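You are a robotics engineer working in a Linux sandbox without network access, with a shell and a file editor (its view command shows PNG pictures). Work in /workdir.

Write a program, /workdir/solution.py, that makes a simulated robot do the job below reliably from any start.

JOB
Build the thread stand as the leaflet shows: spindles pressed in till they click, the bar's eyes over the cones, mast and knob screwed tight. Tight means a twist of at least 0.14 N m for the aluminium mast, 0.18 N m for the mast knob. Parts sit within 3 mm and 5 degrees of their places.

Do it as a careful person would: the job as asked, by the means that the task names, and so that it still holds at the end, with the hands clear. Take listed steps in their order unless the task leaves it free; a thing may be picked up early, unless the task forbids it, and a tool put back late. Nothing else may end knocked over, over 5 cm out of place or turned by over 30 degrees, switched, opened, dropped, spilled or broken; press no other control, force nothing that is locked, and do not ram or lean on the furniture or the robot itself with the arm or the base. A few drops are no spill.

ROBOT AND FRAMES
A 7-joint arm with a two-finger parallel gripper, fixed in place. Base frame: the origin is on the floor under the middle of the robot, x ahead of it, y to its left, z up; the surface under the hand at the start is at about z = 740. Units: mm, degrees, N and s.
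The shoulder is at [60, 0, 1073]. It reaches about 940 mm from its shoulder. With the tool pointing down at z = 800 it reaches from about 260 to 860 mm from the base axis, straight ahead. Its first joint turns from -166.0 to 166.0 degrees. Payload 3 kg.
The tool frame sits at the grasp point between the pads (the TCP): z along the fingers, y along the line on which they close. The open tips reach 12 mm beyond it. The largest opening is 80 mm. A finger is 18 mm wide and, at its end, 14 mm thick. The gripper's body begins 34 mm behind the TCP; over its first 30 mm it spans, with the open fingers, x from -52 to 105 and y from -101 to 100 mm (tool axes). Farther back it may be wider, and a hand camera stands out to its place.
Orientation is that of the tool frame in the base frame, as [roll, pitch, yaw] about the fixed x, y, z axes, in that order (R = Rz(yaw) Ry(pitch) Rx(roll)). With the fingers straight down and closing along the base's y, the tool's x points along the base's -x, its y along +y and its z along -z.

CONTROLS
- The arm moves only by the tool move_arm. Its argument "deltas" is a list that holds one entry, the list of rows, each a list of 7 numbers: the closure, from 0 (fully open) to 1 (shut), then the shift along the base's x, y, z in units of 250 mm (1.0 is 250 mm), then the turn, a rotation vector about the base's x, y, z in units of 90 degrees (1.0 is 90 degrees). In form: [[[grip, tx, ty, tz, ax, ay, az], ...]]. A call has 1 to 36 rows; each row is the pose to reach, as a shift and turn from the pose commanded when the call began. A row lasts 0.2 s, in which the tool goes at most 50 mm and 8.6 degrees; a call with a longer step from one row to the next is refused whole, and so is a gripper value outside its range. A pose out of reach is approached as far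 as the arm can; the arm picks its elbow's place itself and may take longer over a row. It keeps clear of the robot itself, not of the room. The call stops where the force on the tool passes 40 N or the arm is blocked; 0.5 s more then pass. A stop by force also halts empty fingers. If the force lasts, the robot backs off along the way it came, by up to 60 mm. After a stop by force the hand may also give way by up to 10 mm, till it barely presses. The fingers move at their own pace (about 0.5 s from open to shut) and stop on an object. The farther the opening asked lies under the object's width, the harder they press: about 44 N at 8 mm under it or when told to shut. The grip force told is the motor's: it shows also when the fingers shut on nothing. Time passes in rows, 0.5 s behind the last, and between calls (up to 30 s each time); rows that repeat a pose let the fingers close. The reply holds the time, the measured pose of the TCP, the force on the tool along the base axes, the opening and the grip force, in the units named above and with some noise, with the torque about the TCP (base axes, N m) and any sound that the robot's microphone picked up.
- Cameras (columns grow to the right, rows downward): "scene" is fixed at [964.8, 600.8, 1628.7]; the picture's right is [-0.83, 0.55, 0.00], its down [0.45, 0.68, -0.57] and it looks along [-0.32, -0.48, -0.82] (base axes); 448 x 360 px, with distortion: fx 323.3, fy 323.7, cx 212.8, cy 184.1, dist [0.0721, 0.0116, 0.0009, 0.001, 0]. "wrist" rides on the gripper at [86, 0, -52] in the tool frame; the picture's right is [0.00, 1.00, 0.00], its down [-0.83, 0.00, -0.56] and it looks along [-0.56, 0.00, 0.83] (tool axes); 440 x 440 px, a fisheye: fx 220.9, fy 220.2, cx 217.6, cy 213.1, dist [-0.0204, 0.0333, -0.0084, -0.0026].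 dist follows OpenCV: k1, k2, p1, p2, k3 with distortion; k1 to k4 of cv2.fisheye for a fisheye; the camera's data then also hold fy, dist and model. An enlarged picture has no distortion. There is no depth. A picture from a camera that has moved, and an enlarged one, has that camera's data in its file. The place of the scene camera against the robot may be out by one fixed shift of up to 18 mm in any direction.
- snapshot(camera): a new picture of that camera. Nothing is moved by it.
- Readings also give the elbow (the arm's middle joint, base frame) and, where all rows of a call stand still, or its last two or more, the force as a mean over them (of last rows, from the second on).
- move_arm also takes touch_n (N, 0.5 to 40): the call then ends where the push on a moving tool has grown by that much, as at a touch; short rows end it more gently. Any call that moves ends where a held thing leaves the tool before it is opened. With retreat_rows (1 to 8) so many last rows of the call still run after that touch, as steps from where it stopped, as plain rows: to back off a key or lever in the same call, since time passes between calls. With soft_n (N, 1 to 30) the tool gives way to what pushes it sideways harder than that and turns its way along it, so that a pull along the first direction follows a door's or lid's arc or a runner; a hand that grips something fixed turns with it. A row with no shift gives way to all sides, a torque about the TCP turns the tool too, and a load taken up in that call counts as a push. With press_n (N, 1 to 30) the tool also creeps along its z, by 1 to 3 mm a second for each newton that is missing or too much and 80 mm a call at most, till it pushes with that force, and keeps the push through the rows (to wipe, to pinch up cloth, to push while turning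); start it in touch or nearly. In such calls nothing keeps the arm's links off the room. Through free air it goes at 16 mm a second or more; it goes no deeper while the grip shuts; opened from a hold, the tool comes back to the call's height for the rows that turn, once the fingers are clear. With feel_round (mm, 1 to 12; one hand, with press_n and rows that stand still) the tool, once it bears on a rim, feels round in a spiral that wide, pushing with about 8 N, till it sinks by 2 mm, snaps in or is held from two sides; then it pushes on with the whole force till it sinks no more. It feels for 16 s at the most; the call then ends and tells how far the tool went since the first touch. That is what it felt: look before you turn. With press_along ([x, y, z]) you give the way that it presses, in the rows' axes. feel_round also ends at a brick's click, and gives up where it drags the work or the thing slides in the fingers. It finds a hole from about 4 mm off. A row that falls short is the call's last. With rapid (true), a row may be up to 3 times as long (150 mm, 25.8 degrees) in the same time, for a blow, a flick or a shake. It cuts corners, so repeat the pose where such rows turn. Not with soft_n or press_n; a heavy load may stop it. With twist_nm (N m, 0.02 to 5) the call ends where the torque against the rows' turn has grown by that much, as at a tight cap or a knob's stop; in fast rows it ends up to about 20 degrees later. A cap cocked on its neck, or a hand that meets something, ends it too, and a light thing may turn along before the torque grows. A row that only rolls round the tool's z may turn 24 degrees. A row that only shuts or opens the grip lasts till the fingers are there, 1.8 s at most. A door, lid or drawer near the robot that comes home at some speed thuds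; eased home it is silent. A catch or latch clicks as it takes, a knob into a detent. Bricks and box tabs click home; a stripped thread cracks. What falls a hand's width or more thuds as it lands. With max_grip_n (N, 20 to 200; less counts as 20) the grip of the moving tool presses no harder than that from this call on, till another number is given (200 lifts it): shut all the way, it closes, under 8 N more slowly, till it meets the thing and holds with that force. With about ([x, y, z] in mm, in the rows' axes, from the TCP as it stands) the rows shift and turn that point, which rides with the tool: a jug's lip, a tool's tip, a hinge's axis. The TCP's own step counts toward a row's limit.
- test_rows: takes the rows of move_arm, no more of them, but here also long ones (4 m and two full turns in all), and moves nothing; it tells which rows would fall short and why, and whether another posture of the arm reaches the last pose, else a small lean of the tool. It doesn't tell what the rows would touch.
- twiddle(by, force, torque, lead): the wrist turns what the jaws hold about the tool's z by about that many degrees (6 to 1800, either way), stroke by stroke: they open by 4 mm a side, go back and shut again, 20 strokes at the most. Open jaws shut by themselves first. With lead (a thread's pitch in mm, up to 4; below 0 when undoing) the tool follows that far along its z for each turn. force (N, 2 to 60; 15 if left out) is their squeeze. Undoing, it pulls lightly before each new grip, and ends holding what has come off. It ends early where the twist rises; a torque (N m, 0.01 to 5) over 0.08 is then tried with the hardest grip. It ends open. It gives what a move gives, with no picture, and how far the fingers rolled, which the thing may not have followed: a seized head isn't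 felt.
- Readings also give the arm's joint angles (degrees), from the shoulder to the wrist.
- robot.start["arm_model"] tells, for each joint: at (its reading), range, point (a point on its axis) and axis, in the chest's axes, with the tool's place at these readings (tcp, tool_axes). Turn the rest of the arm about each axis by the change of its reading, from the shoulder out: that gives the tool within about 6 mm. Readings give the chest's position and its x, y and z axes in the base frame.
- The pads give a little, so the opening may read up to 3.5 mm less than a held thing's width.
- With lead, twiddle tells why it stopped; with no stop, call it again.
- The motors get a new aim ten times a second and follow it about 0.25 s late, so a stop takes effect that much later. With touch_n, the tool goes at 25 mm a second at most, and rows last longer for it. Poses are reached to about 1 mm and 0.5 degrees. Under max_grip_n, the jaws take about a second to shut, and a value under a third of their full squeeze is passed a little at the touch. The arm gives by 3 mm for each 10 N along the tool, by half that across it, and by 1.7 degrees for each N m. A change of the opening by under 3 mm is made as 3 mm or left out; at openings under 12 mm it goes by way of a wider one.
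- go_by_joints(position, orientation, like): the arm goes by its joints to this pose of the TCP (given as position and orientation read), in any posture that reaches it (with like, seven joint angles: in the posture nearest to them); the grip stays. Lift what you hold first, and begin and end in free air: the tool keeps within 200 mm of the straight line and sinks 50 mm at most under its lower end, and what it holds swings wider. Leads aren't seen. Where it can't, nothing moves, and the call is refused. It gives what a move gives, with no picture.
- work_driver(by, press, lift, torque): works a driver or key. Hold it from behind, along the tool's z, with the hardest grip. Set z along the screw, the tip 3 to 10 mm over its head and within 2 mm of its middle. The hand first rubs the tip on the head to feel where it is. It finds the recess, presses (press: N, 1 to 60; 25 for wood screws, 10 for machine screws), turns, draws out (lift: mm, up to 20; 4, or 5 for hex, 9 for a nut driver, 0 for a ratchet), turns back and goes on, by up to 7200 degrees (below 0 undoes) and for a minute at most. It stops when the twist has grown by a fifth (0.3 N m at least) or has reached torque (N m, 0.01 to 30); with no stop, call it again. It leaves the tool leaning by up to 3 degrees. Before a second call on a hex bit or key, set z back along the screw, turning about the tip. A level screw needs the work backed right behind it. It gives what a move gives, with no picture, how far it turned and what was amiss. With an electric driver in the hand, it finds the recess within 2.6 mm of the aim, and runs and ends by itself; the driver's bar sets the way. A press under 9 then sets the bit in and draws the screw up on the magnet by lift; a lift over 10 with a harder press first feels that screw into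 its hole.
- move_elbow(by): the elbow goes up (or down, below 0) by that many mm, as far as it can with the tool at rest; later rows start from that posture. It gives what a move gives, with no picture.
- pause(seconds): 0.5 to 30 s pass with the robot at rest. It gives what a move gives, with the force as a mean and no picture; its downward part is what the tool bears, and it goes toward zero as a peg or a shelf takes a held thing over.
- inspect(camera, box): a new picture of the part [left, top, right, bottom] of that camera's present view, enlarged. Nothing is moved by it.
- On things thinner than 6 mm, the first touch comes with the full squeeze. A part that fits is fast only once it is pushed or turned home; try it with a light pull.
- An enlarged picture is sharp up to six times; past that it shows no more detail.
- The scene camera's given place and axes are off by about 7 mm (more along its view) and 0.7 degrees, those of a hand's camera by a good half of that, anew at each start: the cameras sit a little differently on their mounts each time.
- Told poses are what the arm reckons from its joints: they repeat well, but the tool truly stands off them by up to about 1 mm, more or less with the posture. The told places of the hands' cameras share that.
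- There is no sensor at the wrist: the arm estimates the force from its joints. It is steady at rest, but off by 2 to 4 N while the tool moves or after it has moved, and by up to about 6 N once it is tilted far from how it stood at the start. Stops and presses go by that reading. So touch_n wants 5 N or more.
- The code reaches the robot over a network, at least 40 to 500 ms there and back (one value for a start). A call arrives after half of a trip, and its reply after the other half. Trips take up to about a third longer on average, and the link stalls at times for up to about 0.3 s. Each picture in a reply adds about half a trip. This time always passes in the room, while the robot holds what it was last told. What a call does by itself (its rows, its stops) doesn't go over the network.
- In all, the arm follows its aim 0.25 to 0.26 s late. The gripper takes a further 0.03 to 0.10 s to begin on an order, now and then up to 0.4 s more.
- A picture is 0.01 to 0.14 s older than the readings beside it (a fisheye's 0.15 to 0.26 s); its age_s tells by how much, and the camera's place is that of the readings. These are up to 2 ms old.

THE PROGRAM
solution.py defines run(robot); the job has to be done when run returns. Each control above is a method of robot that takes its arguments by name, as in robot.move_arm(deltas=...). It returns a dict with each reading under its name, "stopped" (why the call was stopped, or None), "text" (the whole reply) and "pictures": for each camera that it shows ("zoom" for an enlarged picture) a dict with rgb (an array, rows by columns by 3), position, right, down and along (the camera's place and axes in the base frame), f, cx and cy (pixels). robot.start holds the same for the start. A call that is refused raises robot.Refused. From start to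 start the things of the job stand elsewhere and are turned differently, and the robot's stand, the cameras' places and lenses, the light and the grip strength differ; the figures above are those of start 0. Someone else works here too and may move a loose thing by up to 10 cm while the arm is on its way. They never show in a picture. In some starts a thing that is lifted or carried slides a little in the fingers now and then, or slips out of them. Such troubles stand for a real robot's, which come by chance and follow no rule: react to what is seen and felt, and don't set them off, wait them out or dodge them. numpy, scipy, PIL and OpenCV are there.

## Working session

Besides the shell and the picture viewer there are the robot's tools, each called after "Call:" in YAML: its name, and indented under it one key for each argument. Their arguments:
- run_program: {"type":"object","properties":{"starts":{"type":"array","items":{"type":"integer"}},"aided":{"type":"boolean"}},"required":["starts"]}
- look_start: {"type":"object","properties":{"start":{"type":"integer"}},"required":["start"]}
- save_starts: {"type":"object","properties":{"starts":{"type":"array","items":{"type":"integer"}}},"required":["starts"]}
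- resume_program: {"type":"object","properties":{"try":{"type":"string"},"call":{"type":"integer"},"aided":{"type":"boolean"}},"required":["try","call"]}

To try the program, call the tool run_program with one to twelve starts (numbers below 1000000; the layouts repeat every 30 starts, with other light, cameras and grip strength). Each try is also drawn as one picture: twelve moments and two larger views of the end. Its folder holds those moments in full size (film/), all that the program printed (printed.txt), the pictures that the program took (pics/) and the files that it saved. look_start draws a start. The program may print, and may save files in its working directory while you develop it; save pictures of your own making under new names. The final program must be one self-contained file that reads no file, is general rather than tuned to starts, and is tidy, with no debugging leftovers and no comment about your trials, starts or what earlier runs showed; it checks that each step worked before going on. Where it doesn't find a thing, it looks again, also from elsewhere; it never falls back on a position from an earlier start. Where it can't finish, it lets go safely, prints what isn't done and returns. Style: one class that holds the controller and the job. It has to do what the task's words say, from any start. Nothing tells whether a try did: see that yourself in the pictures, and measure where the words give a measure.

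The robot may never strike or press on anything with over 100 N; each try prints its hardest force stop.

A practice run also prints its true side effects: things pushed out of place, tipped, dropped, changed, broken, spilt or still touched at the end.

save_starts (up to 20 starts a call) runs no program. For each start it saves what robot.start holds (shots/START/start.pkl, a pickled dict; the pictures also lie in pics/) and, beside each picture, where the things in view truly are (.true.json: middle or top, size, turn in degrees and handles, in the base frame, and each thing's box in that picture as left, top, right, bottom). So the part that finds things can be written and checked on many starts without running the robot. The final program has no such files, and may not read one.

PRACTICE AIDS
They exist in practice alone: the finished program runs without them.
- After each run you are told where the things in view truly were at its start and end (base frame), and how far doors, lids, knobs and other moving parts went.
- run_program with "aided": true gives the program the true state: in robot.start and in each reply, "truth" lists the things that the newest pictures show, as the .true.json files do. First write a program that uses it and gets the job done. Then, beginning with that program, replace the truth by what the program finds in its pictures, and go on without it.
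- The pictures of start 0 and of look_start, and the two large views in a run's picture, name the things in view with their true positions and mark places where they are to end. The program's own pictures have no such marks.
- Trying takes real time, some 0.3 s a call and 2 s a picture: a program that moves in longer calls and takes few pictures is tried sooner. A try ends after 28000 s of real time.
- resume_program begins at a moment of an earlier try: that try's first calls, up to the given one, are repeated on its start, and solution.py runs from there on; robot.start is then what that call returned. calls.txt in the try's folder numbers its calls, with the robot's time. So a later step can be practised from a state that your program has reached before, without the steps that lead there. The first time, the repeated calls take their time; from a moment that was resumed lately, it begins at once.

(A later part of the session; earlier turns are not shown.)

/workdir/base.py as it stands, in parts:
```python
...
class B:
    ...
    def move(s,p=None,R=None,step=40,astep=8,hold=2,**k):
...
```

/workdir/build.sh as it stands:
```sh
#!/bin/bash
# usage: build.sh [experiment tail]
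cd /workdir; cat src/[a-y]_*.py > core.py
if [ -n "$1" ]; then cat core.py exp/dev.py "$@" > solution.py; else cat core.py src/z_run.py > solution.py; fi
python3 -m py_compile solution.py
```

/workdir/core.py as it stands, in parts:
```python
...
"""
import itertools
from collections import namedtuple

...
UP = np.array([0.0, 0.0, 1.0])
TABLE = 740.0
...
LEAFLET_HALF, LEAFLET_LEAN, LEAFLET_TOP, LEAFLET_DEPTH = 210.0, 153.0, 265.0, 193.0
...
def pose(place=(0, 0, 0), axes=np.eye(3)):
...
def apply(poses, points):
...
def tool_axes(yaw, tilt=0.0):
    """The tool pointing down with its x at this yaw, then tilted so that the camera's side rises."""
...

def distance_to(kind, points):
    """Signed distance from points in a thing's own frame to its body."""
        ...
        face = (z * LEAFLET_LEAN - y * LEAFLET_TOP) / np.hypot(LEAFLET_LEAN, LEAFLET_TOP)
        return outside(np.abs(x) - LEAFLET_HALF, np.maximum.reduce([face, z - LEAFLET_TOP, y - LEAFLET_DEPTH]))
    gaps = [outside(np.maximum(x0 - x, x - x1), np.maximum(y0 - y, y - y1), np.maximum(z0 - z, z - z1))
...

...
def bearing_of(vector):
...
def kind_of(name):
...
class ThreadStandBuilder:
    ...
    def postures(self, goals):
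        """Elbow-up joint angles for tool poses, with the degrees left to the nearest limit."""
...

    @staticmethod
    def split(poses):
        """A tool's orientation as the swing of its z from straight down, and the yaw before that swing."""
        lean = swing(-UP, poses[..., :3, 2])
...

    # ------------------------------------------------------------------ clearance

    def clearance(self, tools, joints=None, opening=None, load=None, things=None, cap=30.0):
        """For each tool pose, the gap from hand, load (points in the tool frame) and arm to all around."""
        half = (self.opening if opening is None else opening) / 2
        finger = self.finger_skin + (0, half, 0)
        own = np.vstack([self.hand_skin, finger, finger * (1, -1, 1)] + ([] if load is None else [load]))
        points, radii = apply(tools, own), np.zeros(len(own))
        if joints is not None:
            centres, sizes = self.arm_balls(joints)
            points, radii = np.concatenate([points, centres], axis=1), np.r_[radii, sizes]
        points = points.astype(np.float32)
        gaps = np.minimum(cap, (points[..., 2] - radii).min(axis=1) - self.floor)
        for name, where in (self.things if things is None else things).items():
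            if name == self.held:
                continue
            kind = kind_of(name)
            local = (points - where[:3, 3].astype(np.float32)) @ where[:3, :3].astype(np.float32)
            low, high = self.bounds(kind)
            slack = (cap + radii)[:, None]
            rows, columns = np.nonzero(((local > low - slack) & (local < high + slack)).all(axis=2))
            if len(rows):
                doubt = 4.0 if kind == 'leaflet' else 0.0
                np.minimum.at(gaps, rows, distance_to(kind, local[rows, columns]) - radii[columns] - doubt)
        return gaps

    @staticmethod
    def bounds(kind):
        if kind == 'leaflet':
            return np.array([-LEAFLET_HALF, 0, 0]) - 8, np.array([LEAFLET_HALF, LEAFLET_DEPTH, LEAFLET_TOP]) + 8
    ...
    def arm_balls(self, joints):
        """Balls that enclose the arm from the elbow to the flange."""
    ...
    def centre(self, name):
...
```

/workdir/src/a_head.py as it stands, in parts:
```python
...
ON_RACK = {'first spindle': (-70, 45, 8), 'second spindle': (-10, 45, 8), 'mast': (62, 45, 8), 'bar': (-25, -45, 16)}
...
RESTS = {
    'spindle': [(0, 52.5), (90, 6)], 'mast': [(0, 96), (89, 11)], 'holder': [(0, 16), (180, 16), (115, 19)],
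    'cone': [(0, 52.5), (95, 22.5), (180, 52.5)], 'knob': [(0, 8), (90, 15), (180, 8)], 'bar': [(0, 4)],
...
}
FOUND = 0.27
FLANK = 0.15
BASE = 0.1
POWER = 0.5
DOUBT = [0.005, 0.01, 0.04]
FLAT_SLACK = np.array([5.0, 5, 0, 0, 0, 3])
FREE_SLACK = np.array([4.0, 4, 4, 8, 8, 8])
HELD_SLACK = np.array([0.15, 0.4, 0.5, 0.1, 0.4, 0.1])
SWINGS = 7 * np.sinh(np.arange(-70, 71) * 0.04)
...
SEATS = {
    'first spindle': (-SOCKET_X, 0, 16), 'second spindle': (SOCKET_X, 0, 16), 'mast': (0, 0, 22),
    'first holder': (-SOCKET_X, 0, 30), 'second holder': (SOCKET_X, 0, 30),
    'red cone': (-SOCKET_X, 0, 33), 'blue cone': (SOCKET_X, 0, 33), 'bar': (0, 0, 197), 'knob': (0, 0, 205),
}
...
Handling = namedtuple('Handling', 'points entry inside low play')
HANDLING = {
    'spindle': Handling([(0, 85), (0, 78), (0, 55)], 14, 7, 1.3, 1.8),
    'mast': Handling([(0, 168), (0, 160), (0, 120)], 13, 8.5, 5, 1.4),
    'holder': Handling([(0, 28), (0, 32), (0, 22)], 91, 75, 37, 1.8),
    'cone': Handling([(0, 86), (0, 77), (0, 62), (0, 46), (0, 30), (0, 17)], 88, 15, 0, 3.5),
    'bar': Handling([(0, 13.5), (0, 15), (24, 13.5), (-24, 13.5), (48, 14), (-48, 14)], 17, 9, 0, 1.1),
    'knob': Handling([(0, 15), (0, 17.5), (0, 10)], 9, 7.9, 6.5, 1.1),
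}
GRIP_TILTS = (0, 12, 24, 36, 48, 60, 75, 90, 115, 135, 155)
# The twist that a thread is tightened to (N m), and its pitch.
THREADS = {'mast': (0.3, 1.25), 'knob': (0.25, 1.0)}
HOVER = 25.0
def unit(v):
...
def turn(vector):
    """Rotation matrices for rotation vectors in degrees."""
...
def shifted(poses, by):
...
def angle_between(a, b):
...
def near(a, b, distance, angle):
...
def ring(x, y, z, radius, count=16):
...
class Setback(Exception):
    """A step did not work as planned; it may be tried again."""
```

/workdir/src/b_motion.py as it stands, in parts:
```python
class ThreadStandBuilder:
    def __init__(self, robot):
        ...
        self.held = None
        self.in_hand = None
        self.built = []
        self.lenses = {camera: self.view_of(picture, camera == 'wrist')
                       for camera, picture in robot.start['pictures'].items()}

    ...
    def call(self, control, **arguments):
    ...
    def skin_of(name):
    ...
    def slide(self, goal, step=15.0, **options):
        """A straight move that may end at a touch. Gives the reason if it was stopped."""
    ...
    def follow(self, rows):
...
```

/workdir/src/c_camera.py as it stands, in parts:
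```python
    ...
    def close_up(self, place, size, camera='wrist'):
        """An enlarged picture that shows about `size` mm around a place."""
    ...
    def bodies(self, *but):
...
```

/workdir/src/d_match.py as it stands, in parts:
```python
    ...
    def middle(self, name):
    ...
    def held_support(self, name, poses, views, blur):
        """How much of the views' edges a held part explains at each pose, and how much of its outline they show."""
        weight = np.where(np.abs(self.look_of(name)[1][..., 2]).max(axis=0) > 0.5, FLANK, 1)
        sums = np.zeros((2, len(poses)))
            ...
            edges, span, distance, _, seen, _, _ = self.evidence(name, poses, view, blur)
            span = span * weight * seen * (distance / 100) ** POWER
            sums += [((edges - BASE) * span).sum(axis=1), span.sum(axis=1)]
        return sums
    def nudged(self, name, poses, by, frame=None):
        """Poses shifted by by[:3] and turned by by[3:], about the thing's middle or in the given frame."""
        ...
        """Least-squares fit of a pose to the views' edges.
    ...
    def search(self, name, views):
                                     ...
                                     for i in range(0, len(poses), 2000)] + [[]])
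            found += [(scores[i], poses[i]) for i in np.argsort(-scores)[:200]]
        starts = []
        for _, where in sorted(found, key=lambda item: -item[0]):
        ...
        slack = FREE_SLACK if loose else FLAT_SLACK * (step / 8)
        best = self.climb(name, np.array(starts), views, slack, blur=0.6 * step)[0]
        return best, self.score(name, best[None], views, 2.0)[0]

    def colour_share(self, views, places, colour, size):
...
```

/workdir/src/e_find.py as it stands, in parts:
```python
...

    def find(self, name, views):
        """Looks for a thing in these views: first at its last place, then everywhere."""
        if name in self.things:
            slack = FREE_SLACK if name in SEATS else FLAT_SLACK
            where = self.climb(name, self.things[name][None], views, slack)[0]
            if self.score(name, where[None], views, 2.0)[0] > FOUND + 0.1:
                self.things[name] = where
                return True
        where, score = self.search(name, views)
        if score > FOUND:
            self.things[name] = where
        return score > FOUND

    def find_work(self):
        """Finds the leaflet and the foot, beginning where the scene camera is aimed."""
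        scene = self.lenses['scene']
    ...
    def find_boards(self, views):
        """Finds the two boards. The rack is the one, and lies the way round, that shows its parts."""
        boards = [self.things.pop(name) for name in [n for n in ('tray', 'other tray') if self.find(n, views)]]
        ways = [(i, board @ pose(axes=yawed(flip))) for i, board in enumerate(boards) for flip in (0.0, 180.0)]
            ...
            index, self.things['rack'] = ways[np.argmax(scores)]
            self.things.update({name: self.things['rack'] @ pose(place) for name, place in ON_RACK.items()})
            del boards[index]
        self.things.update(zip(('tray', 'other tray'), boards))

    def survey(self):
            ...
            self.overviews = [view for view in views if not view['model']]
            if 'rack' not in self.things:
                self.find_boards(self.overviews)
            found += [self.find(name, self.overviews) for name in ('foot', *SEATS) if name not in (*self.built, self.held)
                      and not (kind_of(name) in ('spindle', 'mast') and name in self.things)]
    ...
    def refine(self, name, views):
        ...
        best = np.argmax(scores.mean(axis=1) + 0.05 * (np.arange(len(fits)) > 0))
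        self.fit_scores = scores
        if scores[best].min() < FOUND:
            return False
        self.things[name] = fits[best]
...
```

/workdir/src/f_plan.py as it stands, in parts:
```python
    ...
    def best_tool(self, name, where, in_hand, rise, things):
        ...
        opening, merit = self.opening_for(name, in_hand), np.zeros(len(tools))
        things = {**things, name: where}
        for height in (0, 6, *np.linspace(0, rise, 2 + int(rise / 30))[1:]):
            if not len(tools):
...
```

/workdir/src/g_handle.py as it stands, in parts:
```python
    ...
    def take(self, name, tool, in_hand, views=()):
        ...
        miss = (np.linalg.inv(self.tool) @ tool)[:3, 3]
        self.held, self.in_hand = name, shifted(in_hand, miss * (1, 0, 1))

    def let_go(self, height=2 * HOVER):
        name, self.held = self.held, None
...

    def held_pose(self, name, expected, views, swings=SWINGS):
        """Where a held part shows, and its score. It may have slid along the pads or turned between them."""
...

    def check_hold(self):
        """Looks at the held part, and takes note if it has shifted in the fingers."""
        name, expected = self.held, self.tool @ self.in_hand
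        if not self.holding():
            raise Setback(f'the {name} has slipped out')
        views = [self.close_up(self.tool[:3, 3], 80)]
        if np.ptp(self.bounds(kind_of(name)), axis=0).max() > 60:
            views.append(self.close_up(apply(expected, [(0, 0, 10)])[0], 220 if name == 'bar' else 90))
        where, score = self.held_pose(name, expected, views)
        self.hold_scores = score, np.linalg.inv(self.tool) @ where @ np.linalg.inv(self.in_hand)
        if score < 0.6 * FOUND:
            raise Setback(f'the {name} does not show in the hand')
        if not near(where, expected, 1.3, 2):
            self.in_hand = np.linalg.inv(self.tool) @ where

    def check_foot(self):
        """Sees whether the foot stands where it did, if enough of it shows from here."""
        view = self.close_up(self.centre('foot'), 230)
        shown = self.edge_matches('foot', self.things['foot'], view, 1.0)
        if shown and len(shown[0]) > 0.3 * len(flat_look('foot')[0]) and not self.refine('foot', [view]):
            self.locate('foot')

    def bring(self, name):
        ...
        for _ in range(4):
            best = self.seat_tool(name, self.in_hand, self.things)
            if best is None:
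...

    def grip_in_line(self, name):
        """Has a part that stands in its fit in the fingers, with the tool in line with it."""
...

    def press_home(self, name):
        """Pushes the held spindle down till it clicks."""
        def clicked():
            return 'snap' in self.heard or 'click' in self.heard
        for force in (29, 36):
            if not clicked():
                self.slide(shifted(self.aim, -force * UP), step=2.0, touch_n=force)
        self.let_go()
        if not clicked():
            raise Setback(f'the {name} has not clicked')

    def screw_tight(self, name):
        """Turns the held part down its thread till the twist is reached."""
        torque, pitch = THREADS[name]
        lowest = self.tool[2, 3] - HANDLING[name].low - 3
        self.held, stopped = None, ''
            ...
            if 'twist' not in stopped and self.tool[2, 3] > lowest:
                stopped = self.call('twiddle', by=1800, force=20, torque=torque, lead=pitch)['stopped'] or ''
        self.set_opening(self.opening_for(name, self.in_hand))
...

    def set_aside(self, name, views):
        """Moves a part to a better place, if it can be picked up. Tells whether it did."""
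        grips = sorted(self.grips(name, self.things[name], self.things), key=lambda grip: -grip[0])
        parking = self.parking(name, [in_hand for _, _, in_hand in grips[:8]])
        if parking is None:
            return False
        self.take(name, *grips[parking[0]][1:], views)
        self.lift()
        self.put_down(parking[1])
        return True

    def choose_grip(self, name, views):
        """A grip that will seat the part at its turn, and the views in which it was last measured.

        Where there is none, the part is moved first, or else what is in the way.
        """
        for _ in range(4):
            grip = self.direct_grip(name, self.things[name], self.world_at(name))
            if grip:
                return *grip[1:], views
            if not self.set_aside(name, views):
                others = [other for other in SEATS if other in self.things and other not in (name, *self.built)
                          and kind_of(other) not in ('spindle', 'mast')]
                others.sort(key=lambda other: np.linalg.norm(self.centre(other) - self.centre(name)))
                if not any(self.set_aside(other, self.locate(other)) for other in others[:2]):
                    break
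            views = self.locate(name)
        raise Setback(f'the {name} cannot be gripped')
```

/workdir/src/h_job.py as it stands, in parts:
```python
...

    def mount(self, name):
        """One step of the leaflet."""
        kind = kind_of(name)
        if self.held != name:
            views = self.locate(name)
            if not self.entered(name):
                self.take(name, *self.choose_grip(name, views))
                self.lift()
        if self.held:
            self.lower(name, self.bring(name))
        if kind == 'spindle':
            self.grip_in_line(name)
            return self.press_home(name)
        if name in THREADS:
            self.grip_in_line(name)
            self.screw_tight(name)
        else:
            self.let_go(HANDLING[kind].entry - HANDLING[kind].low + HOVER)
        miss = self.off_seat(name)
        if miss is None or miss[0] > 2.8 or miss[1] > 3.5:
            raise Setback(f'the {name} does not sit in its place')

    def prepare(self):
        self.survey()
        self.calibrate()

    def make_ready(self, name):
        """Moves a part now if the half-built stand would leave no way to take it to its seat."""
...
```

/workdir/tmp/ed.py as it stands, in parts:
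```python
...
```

```bash
cd /workdir && cp -r src src_bak_0240 && cat > tmp/p1.py <<'EOF'
from ed import *
sub('src/a_head.py', '''def distance_to(kind, points):''', '''def grouped(points, splits=6):
    """The points halved again and again into groups of near ones."""
    groups = np.resize(points, (1, -(-len(points) // 2 ** splits) * 2 ** splits, 3))
    for _ in range(splits):
        widest = np.ptp(groups, axis=1).argmax(axis=1)
        order = np.argsort(groups[np.arange(len(groups)), :, widest], axis=1)
        groups = np.take_along_axis(groups, order[..., None], axis=1).reshape(2 * len(groups), -1, 3)
    return groups


def distance_to(kind, points):''')
method('src/b_motion.py', 'clearance', '''
    def clearance(self, tools, joints=None, opening=None, load=None, things=None, cap=30.0):
        """For each tool pose, the gap from hand, load (points in the tool frame) and arm to all around."""
        finger = self.finger_skin + (0, (self.opening if opening is None else opening) / 2, 0)
        own = np.vstack([self.hand_skin, finger, finger * (1, -1, 1)] + ([] if load is None else [load]))
        groups = grouped(own)
        middles = groups.mean(axis=1)
        centres, radii = apply(tools, middles), np.linalg.norm(groups - middles[:, None], axis=2).max(axis=1)
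        gaps = np.minimum(cap, (tools[:, 2, :3] @ own.T).min(axis=1) + tools[:, 2, 3] - self.floor)
        if joints is not None:
            balls, sizes = self.arm_balls(joints)
            gaps = np.minimum(gaps, (balls[..., 2] - sizes).min(axis=1) - self.floor)
            centres, radii = np.concatenate([centres, balls], axis=1), np.r_[radii, sizes]
        for name, where in (self.things if things is None else things).items():
            kind, back = kind_of(name), np.linalg.inv(where)
            low, high = self.bounds(kind)
            local = apply(back, centres)
            outside = np.maximum.reduce(np.moveaxis(np.maximum(low - local, local - high), -1, 0))
            rows, columns = np.nonzero(outside < radii + gaps[:, None])
            if name == self.held or not len(rows):
                continue
            apart, hand = distance_to(kind, local[rows, columns]) - radii[columns], columns < len(groups)
            hand &= apart < gaps[rows]
            apart[hand] = distance_to(kind, apply(back @ tools[rows[hand]], groups[columns[hand]])).min(axis=1)
            np.minimum.at(gaps, rows, apart)
        return gaps
''')
sub('src/a_head.py', '''        return outside(np.abs(x) - LEAFLET_HALF, np.maximum.reduce([face, z - LEAFLET_TOP, y - LEAFLET_DEPTH]))''',
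'''        return outside(np.abs(x) - LEAFLET_HALF, np.maximum.reduce([face, z - LEAFLET_TOP, y - LEAFLET_DEPTH])) - 4''')
sub('src/b_motion.py', '''    @staticmethod
    def bounds(kind):''', '''    @staticmethod
    @functools.cache
    def bounds(kind):''')
sub('src/a_head.py', 'import itertools\n', 'import functools\nimport itertools\n')
EOF
cd tmp && cp ../core.py core_old.py && python3 p1.py && cd .. && ./build.sh && cd tmp && python3 --version && cat > t9.py <<'EOF'
from t8 import *
import core_old
b=world(6); o=core_old.ThreadStandBuilder(b.robot); o.things=b.things; o.floor=TABLE
rng=np.random.default_rng(0)
for n in ('blue cone','knob','bar','first holder'):
    tools=pose(b.centre(n)+rng.normal(size=(72,3))*10+UP*30,tool_axes(np.arange(0,360,5.),20.))
    j,_=b.postures(tools)
    for cap in (10,30):
        t=time.time(); g1=b.clearance(tools,j,60,cap=cap); t1=time.time(); g0=o.clearance(tools,j,60,cap=cap); t2=time.time()
        k=(g0>-3)|(g1>-3)
        print(n,cap,np.abs(g1-g0)[k].max().round(2) if k.any() else None,k.sum(),round(t1-t,4),round(t2-t1,4))
t=time.time(); b.postures(tools); print(time.time()-t)
EOF
python3 t9.py
```

```text
Python 3.13.15
blue cone 10 0.0 12 0.0104 0.0791
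blue cone 30 0.0 12 0.0115 0.0787
knob 10 0.0 14 0.0098 0.0748
knob 30 0.0 14 0.0111 0.0773
bar 10 0.0 7 0.0084 0.0709
bar 30 0.0 7 0.0091 0.0729
first holder 10 0.0 55 0.0092 0.0706
first holder 30 0.0 55 0.0108 0.0741
0.009028196334838867
```

```bash
cd /workdir/tmp && cat > t10.py <<'EOF'
from t8 import *
import json
for s in range(20):
    T=truths(json.load(open(f'../shots/{s}/pics/'+[f for f in sorted(__import__('os').listdir(f'../shots/{s}/pics')) if 'scene' in f and 'true' in f][0]))) if 0 else None
import os
print(os.listdir('../shots/6/pics'))
for s in range(20):
    f=[f for f in os.listdir(f'../shots/{s}/pics') if 'scene' in f and 'true' in f][0]
    J=json.load(open(f'../shots/{s}/pics/{f}')); J=J['things'] if isinstance(J,dict) and 'things' in J else J
    T=truths(J)
    print(s,' '.join(f"{n[:1]}{kind_of(n)[:3]}:r{np.hypot(t['centre'][0]-60,t['centre'][1]):.0f}"+(f"/t{t.get('tilt',0):.0f}" if t.get('tilt',0)>1 else '')+(f"/y{(t['yaw']-bearing_of(np.array(t['centre'])-(60,0,0)))%180:.0f}" if n=='bar' else '') for n,t in T.items() if n not in('leaflet','tray','rack')))
b=world(12); print(b.things['knob'].round(2), apply(np.linalg.inv(b.things['tray']),[b.centre('knob')]))
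print({n:np.linalg.norm(b.centre(n)-b.centre('knob')).round() for n in b.things})
EOF
python3 t10.py
```

```text
['000_wrist.true.json', '000_scene.png', '000_wrist.json', '000_scene.json', '000_scene.true.json', '000_wrist.png']
0 ffoo:r741 fhol:r554 rcon:r522 shol:r703 bcon:r729 bbar:r805/y63 fspi:r705 sspi:r734 mmas:r772 kkno:r678
1 ffoo:r751 fhol:r746/t14 rcon:r581/t95 shol:r714 bcon:r577 bbar:r744/y70 fspi:r644 sspi:r666 mmas:r700 kkno:r574
2 ffoo:r692 fhol:r827 rcon:r747 shol:r790 bcon:r706 bbar:r794/y74 fspi:r696 sspi:r713 mmas:r739 kkno:r663
3 ffoo:r733 fhol:r690 rcon:r754 shol:r703/t13 bcon:r838 bbar:r800/y81 fspi:r705 sspi:r714 mmas:r731 kkno:r757
4 ffoo:r789 fhol:r797 rcon:r689 shol:r799 bcon:r628/t95 bbar:r742/y58 fspi:r642 sspi:r676 mmas:r721 kkno:r701
5 ffoo:r701 fhol:r841 rcon:r614 shol:r650 bcon:r778 bbar:r810/y74 fspi:r711 sspi:r728 mmas:r755 kkno:r627
6 ffoo:r722 fhol:r692/t14 rcon:r621 shol:r715 bcon:r606/t95 bbar:r846/y66 fspi:r745 sspi:r771 mmas:r807 kkno:r680
7 ffoo:r643 fhol:r760 rcon:r594 shol:r665 bcon:r667 bbar:r742/y97 fspi:r661 sspi:r651 mmas:r647 kkno:r622/t22
8 ffoo:r639 fhol:r723/t12 rcon:r630 shol:r664 bcon:r663 bbar:r632/y65 fspi:r532 sspi:r559 mmas:r598 kkno:r681
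9 ffoo:r587 fhol:r689 rcon:r499/t95 shol:r687 bcon:r552 bbar:r726/y66 fspi:r625 sspi:r652 mmas:r690 kkno:r551
10 ffoo:r649 fhol:r561 rcon:r719 shol:r702/t10 bcon:r481/t95 bbar:r692/y79 fspi:r597 sspi:r608 mmas:r629 kkno:r517
11 ffoo:r622 fhol:r636 rcon:r577 shol:r701 bcon:r795 bbar:r747/y76 fspi:r648 sspi:r665 mmas:r690 kkno:r574
12 ffoo:r627 fhol:r604 rcon:r754 shol:r747 bcon:r600 bbar:r748/y56 fspi:r649 sspi:r686 mmas:r734 kkno:r641/t32
13 ffoo:r678 fhol:r630 rcon:r716 shol:r824 bcon:r831 bbar:r782/y70 fspi:r683 sspi:r705 mmas:r737 kkno:r740
14 ffoo:r749 fhol:r628 rcon:r578 shol:r724 bcon:r686 bbar:r756/y73 fspi:r657 sspi:r676 mmas:r704 kkno:r677
15 ffoo:r685 fhol:r672 rcon:r715/t90 shol:r540 bcon:r580 bbar:r781/y52 fspi:r682 sspi:r724 mmas:r774 kkno:r687
16 ffoo:r746 fhol:r776 rcon:r727 shol:r767/t12 bcon:r650 bbar:r824/y70 fspi:r724 sspi:r746 mmas:r778 kkno:r685
17 ffoo:r594 fhol:r661 rcon:r773 shol:r535 bcon:r546 bbar:r804/y52 fspi:r706 sspi:r745 mmas:r795 kkno:r633
18 ffoo:r625 fhol:r577 rcon:r645 shol:r672 bcon:r728 bbar:r717/y72 fspi:r617 sspi:r637 mmas:r668 kkno:r573/t17
19 ffoo:r646 fhol:r782 rcon:r587/t95 shol:r712/t16 bcon:r590/t95 bbar:r717/y65 fspi:r616 sspi:r644 mmas:r683 kkno:r666
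[[  1.     0.     0.   206.04]
 [ -0.     1.    -0.   624.12]
 [ -0.     0.     1.   738.  ]
 [  0.     0.     0.     1.  ]] [[506.73 125.41   6.  ]]
{'leaflet': np.float64(245.0), 'foot': np.float64(275.0), 'rack': np.float64(93.0), 'first spindle': np.float64(83.0), 'second spindle': np.float64(72.0), 'mast': np.float64(138.0), 'bar': np.float64(135.0), 'tray': np.float64(522.0), 'first holder': np.float64(466.0), 'second holder': np.float64(522.0), 'red cone': np.float64(604.0), 'blue cone': np.float64(600.0), 'knob': np.float64(0.0)}
```

```bash
cd /workdir && grep -n -A8 "lower first spindle" runs/015_start5/printed.txt | cut -c1-260 | head -30; grep -n "snap" runs/01[45]*/printed.txt | cut -c1-250
```

```text
71:[98s cpu 31] lower first spindle [623.84 472.04 842.06] (array([ 0., -0.,  0.]), np.float64(-62.63857214943392)) foot at [567.25 484.7  757.5 ] tilt 0.0 yaw 167.4 err [0.25 0.7  0.5 ] true yaw 167.0
72-  #40 move_arm  p[623.7, 471.9, 861.2] d[-0.1 -0.1  0.4] F[-0.8, 0.0, -0.8] T[0.08, -0.06, -0.03] w12.0 g30.8
73-  #41 move_arm {'touch_n': 10} p[624.1, 472.1, 841.9] d[0.3 0.1 3.8] F[-2.1, 0.2, 5.7] T[-0.21, 0.04, -0.02] w12.0 g31.1
74-  #42 move_arm {'touch_n': 29} p[623.5, 472.8, 827.5] d[0. 0. 0.] F[-4.9, -2.4, -1.1] T[0.02, 0.06, -0.05] w12.0 g30.5 heard: snap stopped in row 15: the force on the tool changed by as much as was asked; the commanded pose now lies on the row's line, as fa
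75-  #43 move_arm  p[623.4, 472.7, 827.5] d[-0.1 -0.1  0. ] F[-0.72, 0.02, 0.06] T[0.06, -0.05, -0.09] w24.8 g0.0
76-  #44 move_arm  p[624.2, 471.8, 879.9] d[ 0.7 -1.   2.4] F[-0.6, 0.1, -0.4] T[0.16, 0.0, -0.14] w24.8 g0.0
77-[112s cpu 31] MOUNT second spindle
78-  #45 move_arm  p[424.7, 612.8, 960.8] d[-0.4  0.3 -0.1] F[-0.9, -0.2, -0.9] T[0.08, -0.01, -0.17] w24.8 g0.0
79-  #46 inspect
runs/014_start7/printed.txt:4:  #4 snapshot
runs/014_start7/printed.txt:82:  #47 move_arm {'touch_n': 29} p[576.4, 474.6, 855.0] d[0. 0. 0.] F[-3.1, -3.6, 4.5] T[0.0, 0.01, 0.28] w11.3 g35.9 heard: snap stopped in row 12: the force on the tool changed by as much as was asked; the commanded pos
runs/014_start7/printed.txt:128:  #78 move_arm {'touch_n': 29} p[510.7, 379.0, 839.0] d[0. 0. 0.] F[-4.7, -3.1, 5.0] T[-0.09, -0.16, 0.22] w11.6 g36.0 heard: snap stopped in row 10: the force on the tool changed by as much as was asked; the commanded
runs/014_start8/printed.txt:4:  #4 snapshot
runs/014_start8/printed.txt:86:  #52 move_arm {'press_n': 14, 'feel_round': 4, 'press_along': [0, 0, -1]} p[640.2, -57.4, 839.8] d[0. 0. 0.] F[-0.93, -0.61, 6.97] T[0.11, 0.11, 0.05] w12.2 g23.0 the tool went since the first touch: [1.5, 1.0, -1.7] h
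runs/014_start8/printed.txt:117:  #74 move_arm {'touch_n': 29} p[755.2, -62.7, 826.8] d[ 1.6 -1.2 17.1] F[-10.1, 0.5, 29.6] T[0.03, 0.37, -0.03] w11.8 g22.9 heard: snap
runs/015_start0/printed.txt:4:  #4 snapshot
runs/015_start0/printed.txt:79:  #47 move_arm {'touch_n': 29} p[809.2, 87.1, 840.9] d[0. 0. 0.] F[-2.4, 0.3, 2.6] T[-0.01, -0.33, 0.17] w11.9 g44.2 heard: snap stopped in row 11: the force on the tool changed by as much as was asked; the commanded po
runs/015_start0/printed.txt:108:  #67 move_arm {'touch_n': 29} p[767.4, 196.3, 840.6] d[0. 0. 0.] F[-6.7, -0.7, 2.6] T[-0.21, 0.11, 0.06] w11.5 g42.9 heard: snap stopped in row 11: the force on the tool changed by as much as was asked; the commanded 
runs/015_start1/printed.txt:4:  #4 snapshot
runs/015_start1/printed.txt:78:  #46 move_arm {'touch_n': 29} p[547.4, 544.4, 840.6] d[0. 0. 0.] F[-2.6, -0.7, 2.7] T[0.11, -0.11, -0.05] w12.0 g30.0 heard: snap stopped in row 11: the force on the tool changed by as much as was asked; the commanded 
runs/015_start1/printed.txt:110:  #69 move_arm {'touch_n': 29} p[656.1, 499.2, 829.6] d[0. 0. 0.] F[0.9, -1.5, -7.1] T[0.07, -0.2, -0.01] w11.5 g29.9 heard: snap stopped in row 15: the force on the tool changed by as much as was asked; the commanded 
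runs/015_start2/printed.txt:5:  #5 snapshot
runs/015_start5/printed.txt:4:  #4 snapshot
runs/015_start5/printed.txt:74:  #42 move_arm {'touch_n': 29} p[623.5, 472.8, 827.5] d[0. 0. 0.] F[-4.9, -2.4, -1.1] T[0.02, 0.06, -0.05] w12.0 g30.5 heard: snap stopped in row 15: the force on the tool changed by as much as was asked; the commanded 
runs/015_start5/printed.txt:103:  #62 move_arm {'touch_n': 29} p[512.3, 499.8, 841.5] d[0. 0. 0.] F[-4.3, -3.5, 2.8] T[0.08, -0.14, -0.05] w11.6 g31.0 heard: snap stopped in row 11: the force on the tool changed by as much as was asked; the commanded
```

```bash
cd /workdir && cat > tmp/p2.py <<'EOF'
from ed import *
H,B,C,D,E,F,G,J=['src/'+n for n in ('a_head.py','b_motion.py','c_camera.py','d_match.py','e_find.py','f_plan.py','g_handle.py','h_job.py')]
# ---- constants
sub(H,'''FOUND = 0.27
FLANK = 0.15
BASE = 0.1
POWER = 0.5
DOUBT = [0.005, 0.01, 0.04]
''','''FOUND, SEEN_IN_HAND = 0.27, 0.12
''')
sub(H,"'holder': [(0, 16), (180, 16), (115, 19)],","'holder': [(0, 16), (115, 19), (180, 16)],")
sub(H,"Handling([(0, 85), (0, 78), (0, 55)], 14","Handling([(0, 85), (0, 78), (0, 55), (8, 64), (10.5, 64)], 14")
sub(H,"Handling([(0, 168), (0, 160), (0, 120)], 13","Handling([(0, 168), (0, 160), (0, 120), (4, 120), (6, 120), (4, 160)], 13")
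sub(H,"Handling([(0, 15), (0, 17.5), (0, 10)], 9","Handling([(0, 15), (0, 17.5), (0, 10), (0, 1), (0, -2)], 9")
sub(H,"Handling([(0, 28), (0, 32), (0, 22)], 91","Handling([(0, 28), (0, 32), (0, 22), (0, 12)], 91")
sub(H,"GRIP_TILTS = (0, 12, 24, 36, 48, 60, 75, 90, 115, 135, 155)\n","GRIP_TILTS = (0, 12, 24, 36, 48, 60, 75, 90, 115, 135, 155)\nBAR_ROLLS = (0, 8, -8, 15, -15)\n")
# ---- state
sub(B,'''        self.in_hand = None
''','''        self.in_hand = None
        self.picked = None
        self.misses = 0
''')
sub(B,'''        for name, where in (self.things if things is None else things).items():
            kind, back''','''        for name, where in (self.around() if things is None else things).items():
            kind, back''')
sub(B,'''            if name == self.held or not len(rows):
                continue''','''            if not len(rows):
                continue''')
sub(B,'''    def clearance(self, tools''','''    def around(self):
        """The things that are not in the hand."""
        return {name: where for name, where in self.things.items() if name != self.held}

    def clearance(self, tools''')
# ---- matching
sub(D,"> 0.5, FLANK, 1)","> 0.5, 0.15, 1)")
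sub(D,"(distance / 100) ** POWER","np.sqrt(distance / 100)")
sub(D,"(edges - BASE)","(edges - 0.1)")
sub(D,'''            found += [(scores[i], poses[i]) for i in np.argsort(-scores)[:200]]
''','''            best = np.argsort(-scores)[:200]
            found += [(scores[i], poses[i]) for i in best[self.may_rest(name, poses[best], 2 * step)]]
''')
sub(D,'''        best = self.climb(name, np.array(starts), views, slack, blur=0.6 * step)[0]
        return best, self.score(name, best[None], views, 2.0)[0]
''','''        ends = self.climb(name, np.array(starts), views, slack, blur=0.6 * step)
        best = ends[self.may_rest(name, ends, 6.0)][:1]
        return (best[0], self.score(name, best, views, 2.0)[0]) if len(best) else (None, 0.0)

    def may_rest(self, name, poses, play):
        """Which poses have a part neither within another thing nor, by more than `play`, in the air."""
        if name not in SEATS or not self.calibrated:
            return np.ones(len(poses), bool)
        low, high = self.bounds(kind_of(name))
        core = self.middle(name) + np.outer((-0.3, 0, 0.3), (high - low) * (UP if name != 'bar' else (1, 0, 0)))
        points = apply(poses, np.vstack([core, self.skin_of(name)]))
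        gaps = np.min([points[..., 2] - TABLE] + [distance_to(kind, apply(np.linalg.inv(where), points))
                                                  for kind, where in self.bodies(name, self.held)], axis=0)
        plugged = (poses[:, 2, 2] > 0.9) & (kind_of(name) in ('spindle', 'mast', 'holder', 'cone'))
        return (gaps.min(axis=1) < play) & ((np.median(gaps[:, :3], axis=1) > 2.5) | plugged)
''')
# ---- finding
method(E,'find','''
    def find(self, name, views):
        """Looks for a thing in these views: first at its last place, or else at its seat, then everywhere."""
        last = self.things.get(name)
        if last is not None or name in SEATS and self.calibrated:
            start = self.seat(name) if last is None else last
            where = self.climb(name, start[None], views, FREE_SLACK if name in SEATS else FLAT_SLACK)[0]
            if self.score(name, where[None], views, 2.0)[0] > FOUND + 0.1:
                self.things[name] = where if last is None or not near(where, last, 2, 1) else last
                return True
        where, score = self.search(name, views)
        if score > FOUND:
            self.things[name] = where
        return score > FOUND
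''')
sub(E,'''        boards = [self.things.pop(name) for name in [n for n''','''        if 'rack' in self.things and self.score('rack', self.things['rack'][None], views, 3.0)[0] > FOUND:
            return
        self.things.pop('rack', None)
        boards = [self.things.pop(name) for name in [n for n''')
sub(E,'''            self.things.update({name: self.things['rack'] @ pose(place) for name, place in ON_RACK.items()})
''','''            self.things.update({name: self.things['rack'] @ pose(place) for name, place in ON_RACK.items()
                                if name not in (*self.built, self.held)})
''')
sub(E,'''            if 'rack' not in self.things:
                self.find_boards(self.overviews)
''','''            self.find_boards(self.overviews)
''')
sub(E,'''        self.fit_scores = scores
        if scores[best].min() < FOUND:
''','''        if scores[best].mean() < FOUND + 0.03 * (len(views) > 1) or scores[best].min() < 0.65 * FOUND:
''')
# ---- planning
sub(F,'''        things = {**things, name: where}
''','''        if name in things:
            things = {**things, name: where}
''')
method(F,'grips','''
    @staticmethod
    def holds(name):
        """The ways to have a part in the hand, the straight ones first, as (merit, its pose in the tool frame)."""
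        points, rolls = HANDLING[kind_of(name)].points, BAR_ROLLS if name == 'bar' else (0,)
        for roll, tilt, (rank, (x, z)), side in itertools.product(rolls, GRIP_TILTS, enumerate(points), (1.0, -1.0)):
            if (tilt or side > 0) and (tilt < 40 if name == 'bar' else tilt > 40 or not x):
                tool = pose((0, 0, 4), turn([float(roll), 0, 0])) @ pose((-side * x, 0, z - 4), tool_axes(0.0, side * tilt))
                yield -2 * rank - tilt / 6 - 6 * (tilt > 0) - abs(roll), np.linalg.inv(tool)

    def grips(self, name, where, things, holds=None):
        """The ways to pick a part up, as (merit, tool pose, the part in the hand)."""
        for merit, in_hand in self.holds(name) if holds is None else holds:
            if abs(angle_between(in_hand[:3, 2], -UP) - angle_between(where[:3, 2], UP)) < 70:
                best = self.best_tool(name, where, in_hand, 2 * HOVER, things)
                if best:
                    yield best[0] + merit, best[1], in_hand
''')
method(F,'parking','''
    def parkings(self, name, in_hands):
        """Free poses for a part, each with the first of these grips that gets it there and the tool's pose."""
        for where in self.free_poses(name):
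            bests = ((index, self.best_tool(name, where, in_hand, 2 * HOVER, self.around()))
                     for index, in_hand in enumerate(in_hands))
            yield from itertools.islice(((where, index, best[1]) for index, best in bests if best), 1)

    def best_grips(self, name, where):
        """The best way to pick a part up for each of its tilts in the hand."""
        grips = sorted(self.grips(name, where, self.things), key=lambda grip: -grip[0])
        tilts = [tuple(np.round(in_hand[:3, 2], 2)) for _, _, in_hand in grips]
        return [grip for index, grip in enumerate(grips) if tilts[:index].count(tilts[index]) < 2]

    def parking(self, name, in_hands):
        """Where to put a part so that it can be seated from there, or else after one more move.

        Gives the index of the grip and the tool's pose, or None.
        """
        things = self.world_at(name)
        seating = [hold for hold in self.holds(name) if self.seat_tool(name, hold[1], things)]
        reached = []
        for where, *parking in self.parkings(name, in_hands):
            if any(self.grips(name, where, things, seating)):
                return parking
            reached.append((where, parking))
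        for where, parking in reached[:4]:
            onward = self.parkings(name, [in_hand for _, _, in_hand in self.best_grips(name, where)])
            if any(any(self.grips(name, then, things, seating)) for then, _, _ in onward):
                return parking
        return reached[0][1] if reached and self.held else None
''')
# ---- handling
method(G,'lift','''
    def comes_loose(self):
        """Lifts the gripped part out of where it is. If it is fast or bears something else, lets go of it."""
        start, name = self.aim, self.held
        on_stand = np.hypot(*(self.things[name] - self.seat(name))[:2, 3]) < 12
        height = 2 * HOVER + on_stand * HANDLING[kind_of(name)].entry
        stopped = self.slide(shifted(start, height * UP), step=5.0, touch_n=12)
        if not self.holding():
            raise Setback(f'the {name} has slipped out')
        if stopped:
            self.slide(start, step=2.0, touch_n=12)
            self.let_go()
        return not stopped

    def pick_up(self, name, tool, in_hand, views):
        self.take(name, tool, in_hand, views)
        if not self.comes_loose():
            raise Setback(f'the {name} does not come loose')
''')
sub(G,'''shifted(in_hand, miss * (1, 0, 1))
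''','''shifted(in_hand, miss * (1, 0, 1))
        self.picked, self.misses = Pick(self.in_hand, -self.tool[2, :3]), 0
''')
sub(H,'''GRIP_TILTS =''','''# A part's pose in the tool frame when it was gripped, and the way down in that frame.
Pick = namedtuple('Pick', 'in_hand down')
GRIP_TILTS =''')
method(G,'held_pose','''
    def held_pose(self, name, views, swings):
        """Where the held part shows, and its score. It may have slid along the pads or turned between them."""
        pads = self.tool @ pose((0, 0, 3))
        roll = 10.0 if abs(self.picked.in_hand[2, 1]) > 0.05 else 0.2
        gripped = self.fit(name, self.tool @ self.picked.in_hand, views, np.array([0, 0.8, 0, roll, 0, 0]), pads)
        ways = unit(np.array([-pads[2, :3], self.picked.down]) * (1, 0, 1))
        ways = range(1 + (angle_between(*ways) > 20)), ways
        way, slides, swings = (grid.ravel() for grid in np.meshgrid(ways[0], np.arange(-7.5, 26, 0.75), swings))
        poses = self.nudged(name, gripped, np.c_[slides[:, None] * ways[1][way], np.outer(swings, (0, 1, 0))], pads)
        doubt = 0.005 * np.log1p(np.abs(slides)) + 0.01 * np.log1p(np.abs(swings)) + 0.04 * (swings != 0)
        support, outline = np.hstack([self.held_support(name, some, views, 0.7) for some in np.array_split(poses, 9)])
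        outline = outline[swings == 0].max()
        results = []
        for best in {np.argmax(support / outline - doubt - (np.abs(swings) > limit)) for limit in (0, 5, 20, 90)}:
            where = self.fit(name, poses[best], views, HELD_SLACK, pads, 1.5)
            results.append((where, self.held_support(name, where[None], views, 0.5)[0, 0] / outline - doubt[best]))
        return max(results, key=lambda result: result[1])
''')
method(G,'check_hold','''
    def check_hold(self):
        """Looks at the held part, and takes note if it has shifted in the fingers.

        A part that hangs in balance and has touched nothing is expected to slide at most, not to turn.
        """
        name, expected = self.held, self.tool @ self.in_hand
        if not self.holding():
            raise Setback(f'the {name} has slipped out')
        views = [self.close_up(self.tool[:3, 3], 80)]
        if np.ptp(self.bounds(kind_of(name)), axis=0).max() > 60:
            views.append(self.close_up(apply(expected, [(0, 0, 10)])[0], 220 if name == 'bar' else 90))
        lever = np.cross(apply(self.picked.in_hand, [self.middle(name)])[0] - (0, 0, 3), self.picked.down)[1]
        steady = abs(lever) < 8 and angle_between(-self.tool[2, :3], self.picked.down) < 20 and not self.misses
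        for swings in ([0.0], SWINGS)[not steady:]:
            where, score = self.held_pose(name, views, swings)
            if score > SEEN_IN_HAND:
                if not near(where, expected, 1.3, 2):
                    self.in_hand = np.linalg.inv(self.tool) @ where
                return
''')
sub(G,"best = self.seat_tool(name, self.in_hand, self.things)","best = self.seat_tool(name, self.in_hand, self.around())")
method(G,'lower','''
    def clicked(self):
        return 'snap' in self.heard or 'click' in self.heard

    def lower(self, name, goal):
        """Takes the held part down into its fit. After two misses it also tries round about."""
        spindle, handling = kind_of(name) == 'spindle', HANDLING[kind_of(name)]
        depth = handling.entry - handling.low
        asides = [np.zeros(3), *ring(0, 0, 0, handling.play, 6)[:, :3], *ring(0, 0, 0, 1.9 * handling.play, 9)[:, :3]]
        self.heard = ''

        def height():
            return self.tool[2, 3] - goal[2, 3] + handling.low
        for aside in asides if self.misses > 1 else asides[:1]:
            above = shifted(goal, aside + (depth + 6) * UP)
            self.follow(self.line(self.aim, above, step=15.0))
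            self.slide(shifted(goal, aside - 4 * UP), step=2.0 if depth < 20 else 3.5, touch_n=10)
            if spindle and self.holding() and handling.inside < height() < handling.entry + (-1 if aside.any() else 5):
                self.call('move_arm', deltas=[[[self.closure] + [0.0] * 6] * 4], press_n=14, feel_round=4,
                          press_along=[0, 0, -1])
            if not self.holding():
                raise Setback(f'the {name} has slipped out')
            beside = (spindle or name in THREADS) and height() < handling.low - 2.5
            if height() < handling.inside and not beside or spindle and self.clicked():
                return
            self.rise(max(0, above[2, 3] - self.aim[2, 3]))
            if beside:
                break
        self.misses += 1
        raise Setback(f'the {name} does not go into its place')
''')
method(G,'grip_in_line','''
    def grip_in_line(self, name, lean):
        """Has a part that stands in its fit in the fingers, with the tool within `lean` degrees of its axis."""
        if self.held:
            if angle_between(self.tool[:3, 2], -UP) < lean and np.hypot(*(self.tool - self.seat(name))[:2, 3]) < 1.2 * lean:
                return
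            self.let_go()
        self.things[name] = shifted(self.seat(name), (self.things[name] - self.seat(name))[2, 3] * UP)
        straight = [(merit, in_hand) for merit, in_hand in self.holds(name) if angle_between(in_hand[:3, 2], -UP) < lean]
        for _, tool, in_hand in self.grips(name, self.things[name], self.things, straight):
            return self.take(name, tool, in_hand)
        raise Setback(f'the {name} cannot be taken from above')
''')
method(G,'press_home','''
    def press_home(self, name):
        """Pushes a spindle that stands in its socket down till it clicks. Without a click, a pull tells."""
        for force in (29, 36):
            if not self.clicked():
                self.grip_in_line(name, 15.0)
                self.slide(shifted(self.aim, -36 * UP), step=2.0, touch_n=force)
        if self.clicked():
            self.let_go()
        elif self.comes_loose():
            self.misses += 1
            raise Setback(f'the {name} has not clicked')
''')
sub(G,'''        torque, pitch = THREADS[name]
''','''        self.grip_in_line(name, 2.5)
        torque, pitch = THREADS[name]
''')
sub(G,"force=20, torque","force=45, torque")
method(G,'set_aside','''
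    def set_aside(self, name, views):
        """Moves a part to a better place, if it can be picked up. Tells whether it did."""
        grips = self.best_grips(name, self.things[name])
        parking = grips and self.parking(name, [in_hand for _, _, in_hand in grips])
        if parking:
            self.pick_up(name, *grips[parking[0]][1:], views)
            self.put_down(parking[1])
        return bool(parking)

    def in_the_way(self, name):
        """A loose part that keeps the hand from this one, or None."""
        others = [other for other in SEATS if other in self.things and other not in (name, *self.built)]
        others.sort(key=lambda other: (kind_of(other) in ('spindle', 'mast'), np.linalg.norm(self.centre(other) - self.centre(name))))
        for count in (1, 2):
            for gone in itertools.combinations([other for other in others if np.linalg.norm(self.centre(other) - self.centre(name)) < 220], count):
                if any(self.grips(name, self.things[name], {key: self.things[key] for key in self.things.keys() - gone})):
                    return gone[0]
        return None
''')
method(G,'choose_grip','''
    def choose_grip(self, name, views):
        """A grip that will seat the part at its turn, and the views in which it was last measured.

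        Where there is none, the part is moved first, or else what is in the way.
        """
        for _ in range(5):
            grip = self.direct_grip(name, self.things[name], self.world_at(name))
            if grip:
                return *grip[1:], views
            if not self.set_aside(name, views):
                other = self.in_the_way(name)
                if other is None or not self.set_aside(other, self.locate(other)):
                    break
            views = self.locate(name)
        raise Setback(f'the {name} cannot be gripped')
''')
method(J,'mount','''
    def mount(self, name):
        """One step of the leaflet."""
        kind = kind_of(name)
        if self.held != name:
            if self.held:
                self.put_aside()
            views = self.locate(name)
            if not self.entered(name):
                self.pick_up(name, *self.choose_grip(name, views))
        elif self.misses == 2:
            self.locate('foot')
        if self.held:
            self.lower(name, self.bring(name))
        if kind == 'spindle':
            return self.press_home(name)
        if name in THREADS:
            self.screw_tight(name)
        else:
            self.let_go(HANDLING[kind].entry - HANDLING[kind].low + HOVER)
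        self.check_seat(name)

    def check_seat(self, name):
        miss = self.off_seat(name)
        if miss is None or miss[0] > 2.8 or miss[1] > 3.5:
            raise Setback(f'the {name} does not sit in its place')
''')
sub(J,"tries=5","tries=6")
EOF
cd tmp && python3 p2.py && cd .. && ./build.sh && cat > tmp/t6.py <<'EOF'
from t8 import *
for s in [int(a) for a in sys.argv[1:]] or STARTS:
    b,D=load(s); b=world(s); b.calibrated=True
    for n in D['close']:
        if n in b.things and n in SEATS and kind_of(n) in ('knob','holder','cone'):
            old=b.things[n]
            if not b.refine(n,D['close'][n][:2]): print('  refine fails',s,n)
    line=f'{s:2d}'; t0=time.time()
    for n in SEATS:
        g=b.direct_grip(n,b.things[n],b.world_at(n))
        if g:
            G=np.linalg.inv(g[2]); line+=f" |{n[:3]}{kind_of(n)[0]} {g[0]:.0f} x{G[0,3]:.0f}h{G[2,3]:.0f} t{angle_between(G[:3,2],-UP):.0f}"+(f" r{np.degrees(G[2,1]):.0f}" if abs(G[2,1])>.01 else '')
        else:
            grips=b.best_grips(n,b.things[n]); p=grips and b.parking(n,[g[2] for g in grips])
            line+=f" |{n} NONE grips{len(grips)} park{p and (desc(grips[p[0]]),(p[1]@grips[p[0]][2])[:3,2:].T.round(1).tolist())}"
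    print(line,round(time.time()-t0),flush=True)
EOF
cd tmp && python3 t6.py
```

```text
  refine fails 1 first holder
  refine fails 1 second holder
 1 |firs 74 x0h85 t0 |secs 74 x0h85 t0 |masm 75 x0h168 t0 |firh 77 x0h28 t0 |sech 78 x0h28 t0 |redc 52 x-0h86 t48 |bluc 77 x0h86 t0 |barb 74 x0h14 t0 |knok 73 x0h15 t0 2
 3 |firs 74 x0h85 t0 |secs 73 x0h85 t0 |masm 75 x0h168 t0 |firh 77 x0h28 t0 |sech 77 x0h28 t0 |redc 76 x0h86 t0 |blue cone NONE grips20 park('28 x-0h86 t24 lean24 camz-0.41', [[-0.0, 0.0, 1.0], [798.7, 307.4, 748.0]]) |barb 58 x-48h14 t0 |knok 73 x0h15 t0 8
 4 |firs 64 x0h85 t12 |secs 74 x0h85 t0 |masm 73 x0h168 t0 |firh 69 x0h28 t12 |sech 69 x0h28 t12 |redc 68 x0h86 t12 |bluc 52 x0h77 t90 |barb 70 x0h14 t0 |knok 67 x0h18 t0 7
  refine fails 6 red cone
 6 |firs 74 x0h85 t0 |secs 73 x0h85 t0 |masm 66 x0h168 t12 |firh 76 x0h28 t0 |sech 78 x0h28 t0 |redc 76 x0h86 t0 |blue cone NONE grips0 park[] |barb 42 x24h13 t15 r-15 |knok 71 x0h15 t0 6
  refine fails 7 first holder
  refine fails 7 second holder
  refine fails 7 red cone
 7 |firs 74 x0h85 t0 |secs 74 x0h85 t0 |masm 75 x0h168 t0 |firh 78 x0h28 t0 |sech 77 x0h28 t0 |redc 77 x0h86 t0 |bluc 76 x0h86 t0 |barb 74 x0h14 t0 |knok 73 x0h15 t0 1
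 8 |firs 74 x0h85 t0 |secs 74 x0h85 t0 |masm 75 x0h168 t0 |firh 76 x0h28 t0 |sech 78 x0h28 t0 |redc 76 x0h86 t0 |bluc 77 x0h86 t0 |barb 74 x0h14 t0 |knok 72 x0h15 t0 1
 9 |firs 74 x0h85 t0 |secs 74 x0h85 t0 |masm 75 x0h168 t0 |firh 78 x0h28 t0 |sech 78 x0h28 t0 |redc 42 x0h30 t75 |bluc 76 x0h86 t0 |barb 74 x0h14 t0 |knok 73 x0h15 t0 2
10 |firs 74 x0h85 t0 |secs 74 x0h85 t0 |masm 75 x0h168 t0 |firh 77 x0h28 t0 |sech 78 x0h28 t0 |redc 76 x0h86 t0 |blue cone NONE grips9 park('5 x-0h30 t90 lean5 camz0.08', [[0.7, 0.7, -0.1], [388.0, -462.0, 767.1]]) |barb 74 x0h14 t0 |knok 72 x0h15 t0 8
12 |firs 74 x0h85 t0 |secs 74 x0h85 t0 |masm 75 x0h168 t0 |firh 78 x0h28 t0 |sech 77 x0h28 t0 |redc 77 x0h86 t0 |bluc 76 x0h86 t0 |barb 73 x0h14 t0 |knob NONE grips0 park[] 2
  refine fails 15 first holder
  refine fails 15 second holder
15 |firs 74 x0h85 t0 |secs 73 x0h85 t0 |masm 75 x0h168 t0 |firh 78 x0h28 t0 |sech 77 x0h28 t0 |redc 57 x-0h86 t75 |bluc 76 x0h86 t0 |barb 73 x0h14 t0 |knok 73 x0h15 t0 2
18 |firs 74 x0h85 t0 |secs 74 x0h85 t0 |masm 75 x0h168 t0 |firh 77 x0h28 t0 |sech 78 x0h28 t0 |redc 76 x0h86 t0 |bluc 76 x0h86 t0 |barb 74 x0h14 t0 |knok 62 x0h15 t24 2
  refine fails 19 first holder
  refine fails 19 second holder
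19 |firs 74 x0h85 t0 |secs 74 x0h85 t0 |masm 75 x0h168 t0 |firh 77 x0h28 t0 |sech 77 x0h28 t0 |redc 48 x-0h86 t48 |blue cone NONE grips4 park('10 x0h86 t90 lean5 camz-0.08', [[0.0, 0.0, 1.0], [100.0, 500.0, 740.0]]) |barb 68 x0h14 t0 |knok 72 x0h15 t0 8
```

```bash
cd /workdir/tmp && cat > t11.py <<'EOF'
from t8 import *
ims=[]
for s,n in ((6,'red cone'),(6,'blue cone'),(12,'knob')):
    b,D=load(s); b=world(s); b.calibrated=True
    V=D['close'][n]; print(len(V), b.centre(n), D['T'][n]['centre'], D['T'][n]['tilt'])
    ok=b.refine(n,V[:2]); print(s,n,ok,b.centre(n),b.things[n][:3,2],[b.score(n,b.things[n][None],[v])[0].round(2) for v in V])
    ims+= [draw(b,v,[(n,b.things[n])],2) for v in V[:2]]
    print({k:np.linalg.norm(b.centre(k)-b.centre(n)).round() for k in b.things}, b.in_the_way(n))
Image.fromarray(tile(ims,3,500)).save('a.png')
EOF
python3 t11.py
```

```text
2 [599.54 307.26 792.5 ] [600.0, 307.0, 792.0] 0
6 red cone False [599.54 307.26 792.5 ] [-0. -0.  1.] [np.float64(0.0), np.float64(0.02)]
{'leaflet': np.float64(340.0), 'foot': np.float64(275.0), 'rack': np.float64(548.0), 'first spindle': np.float64(469.0), 'second spindle': np.float64(528.0), 'mast': np.float64(602.0), 'bar': np.float64(537.0), 'tray': np.float64(136.0), 'first holder': np.float64(113.0), 'second holder': np.float64(100.0), 'red cone': np.float64(0.0), 'blue cone': np.float64(140.0), 'knob': np.float64(462.0)} second holder
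2 [507.83 408.53 761.71] [507.0, 409.0, 762.0] 95
6 blue cone True [507.7  407.85 760.86] [-0.92  0.39 -0.08] [np.float64(0.59), np.float64(0.59)]
{'leaflet': np.float64(243.0), 'foot': np.float64(157.0), 'rack': np.float64(414.0), 'first spindle': np.float64(337.0), 'second spindle': np.float64(395.0), 'mast': np.float64(472.0), 'bar': np.float64(407.0), 'tray': np.float64(179.0), 'first holder': np.float64(239.0), 'second holder': np.float64(170.0), 'red cone': np.float64(140.0), 'blue cone': np.float64(0.0), 'knob': np.float64(324.0)} red cone
2 [206.04 624.12 746.  ] [204.0, 625.0, 754.0] 32
12 knob True [204.7  625.13 749.79] [-0.22  0.16 -0.96] [np.float64(0.51), np.float64(0.35)]
{'leaflet': np.float64(243.0), 'foot': np.float64(276.0), 'rack': np.float64(93.0), 'first spindle': np.float64(82.0), 'second spindle': np.float64(69.0), 'mast': np.float64(135.0), 'bar': np.float64(135.0), 'tray': np.float64(524.0), 'first holder': np.float64(468.0), 'second holder': np.float64(524.0), 'red cone': np.float64(606.0), 'blue cone': np.float64(602.0), 'knob': np.float64(0.0)} None
```

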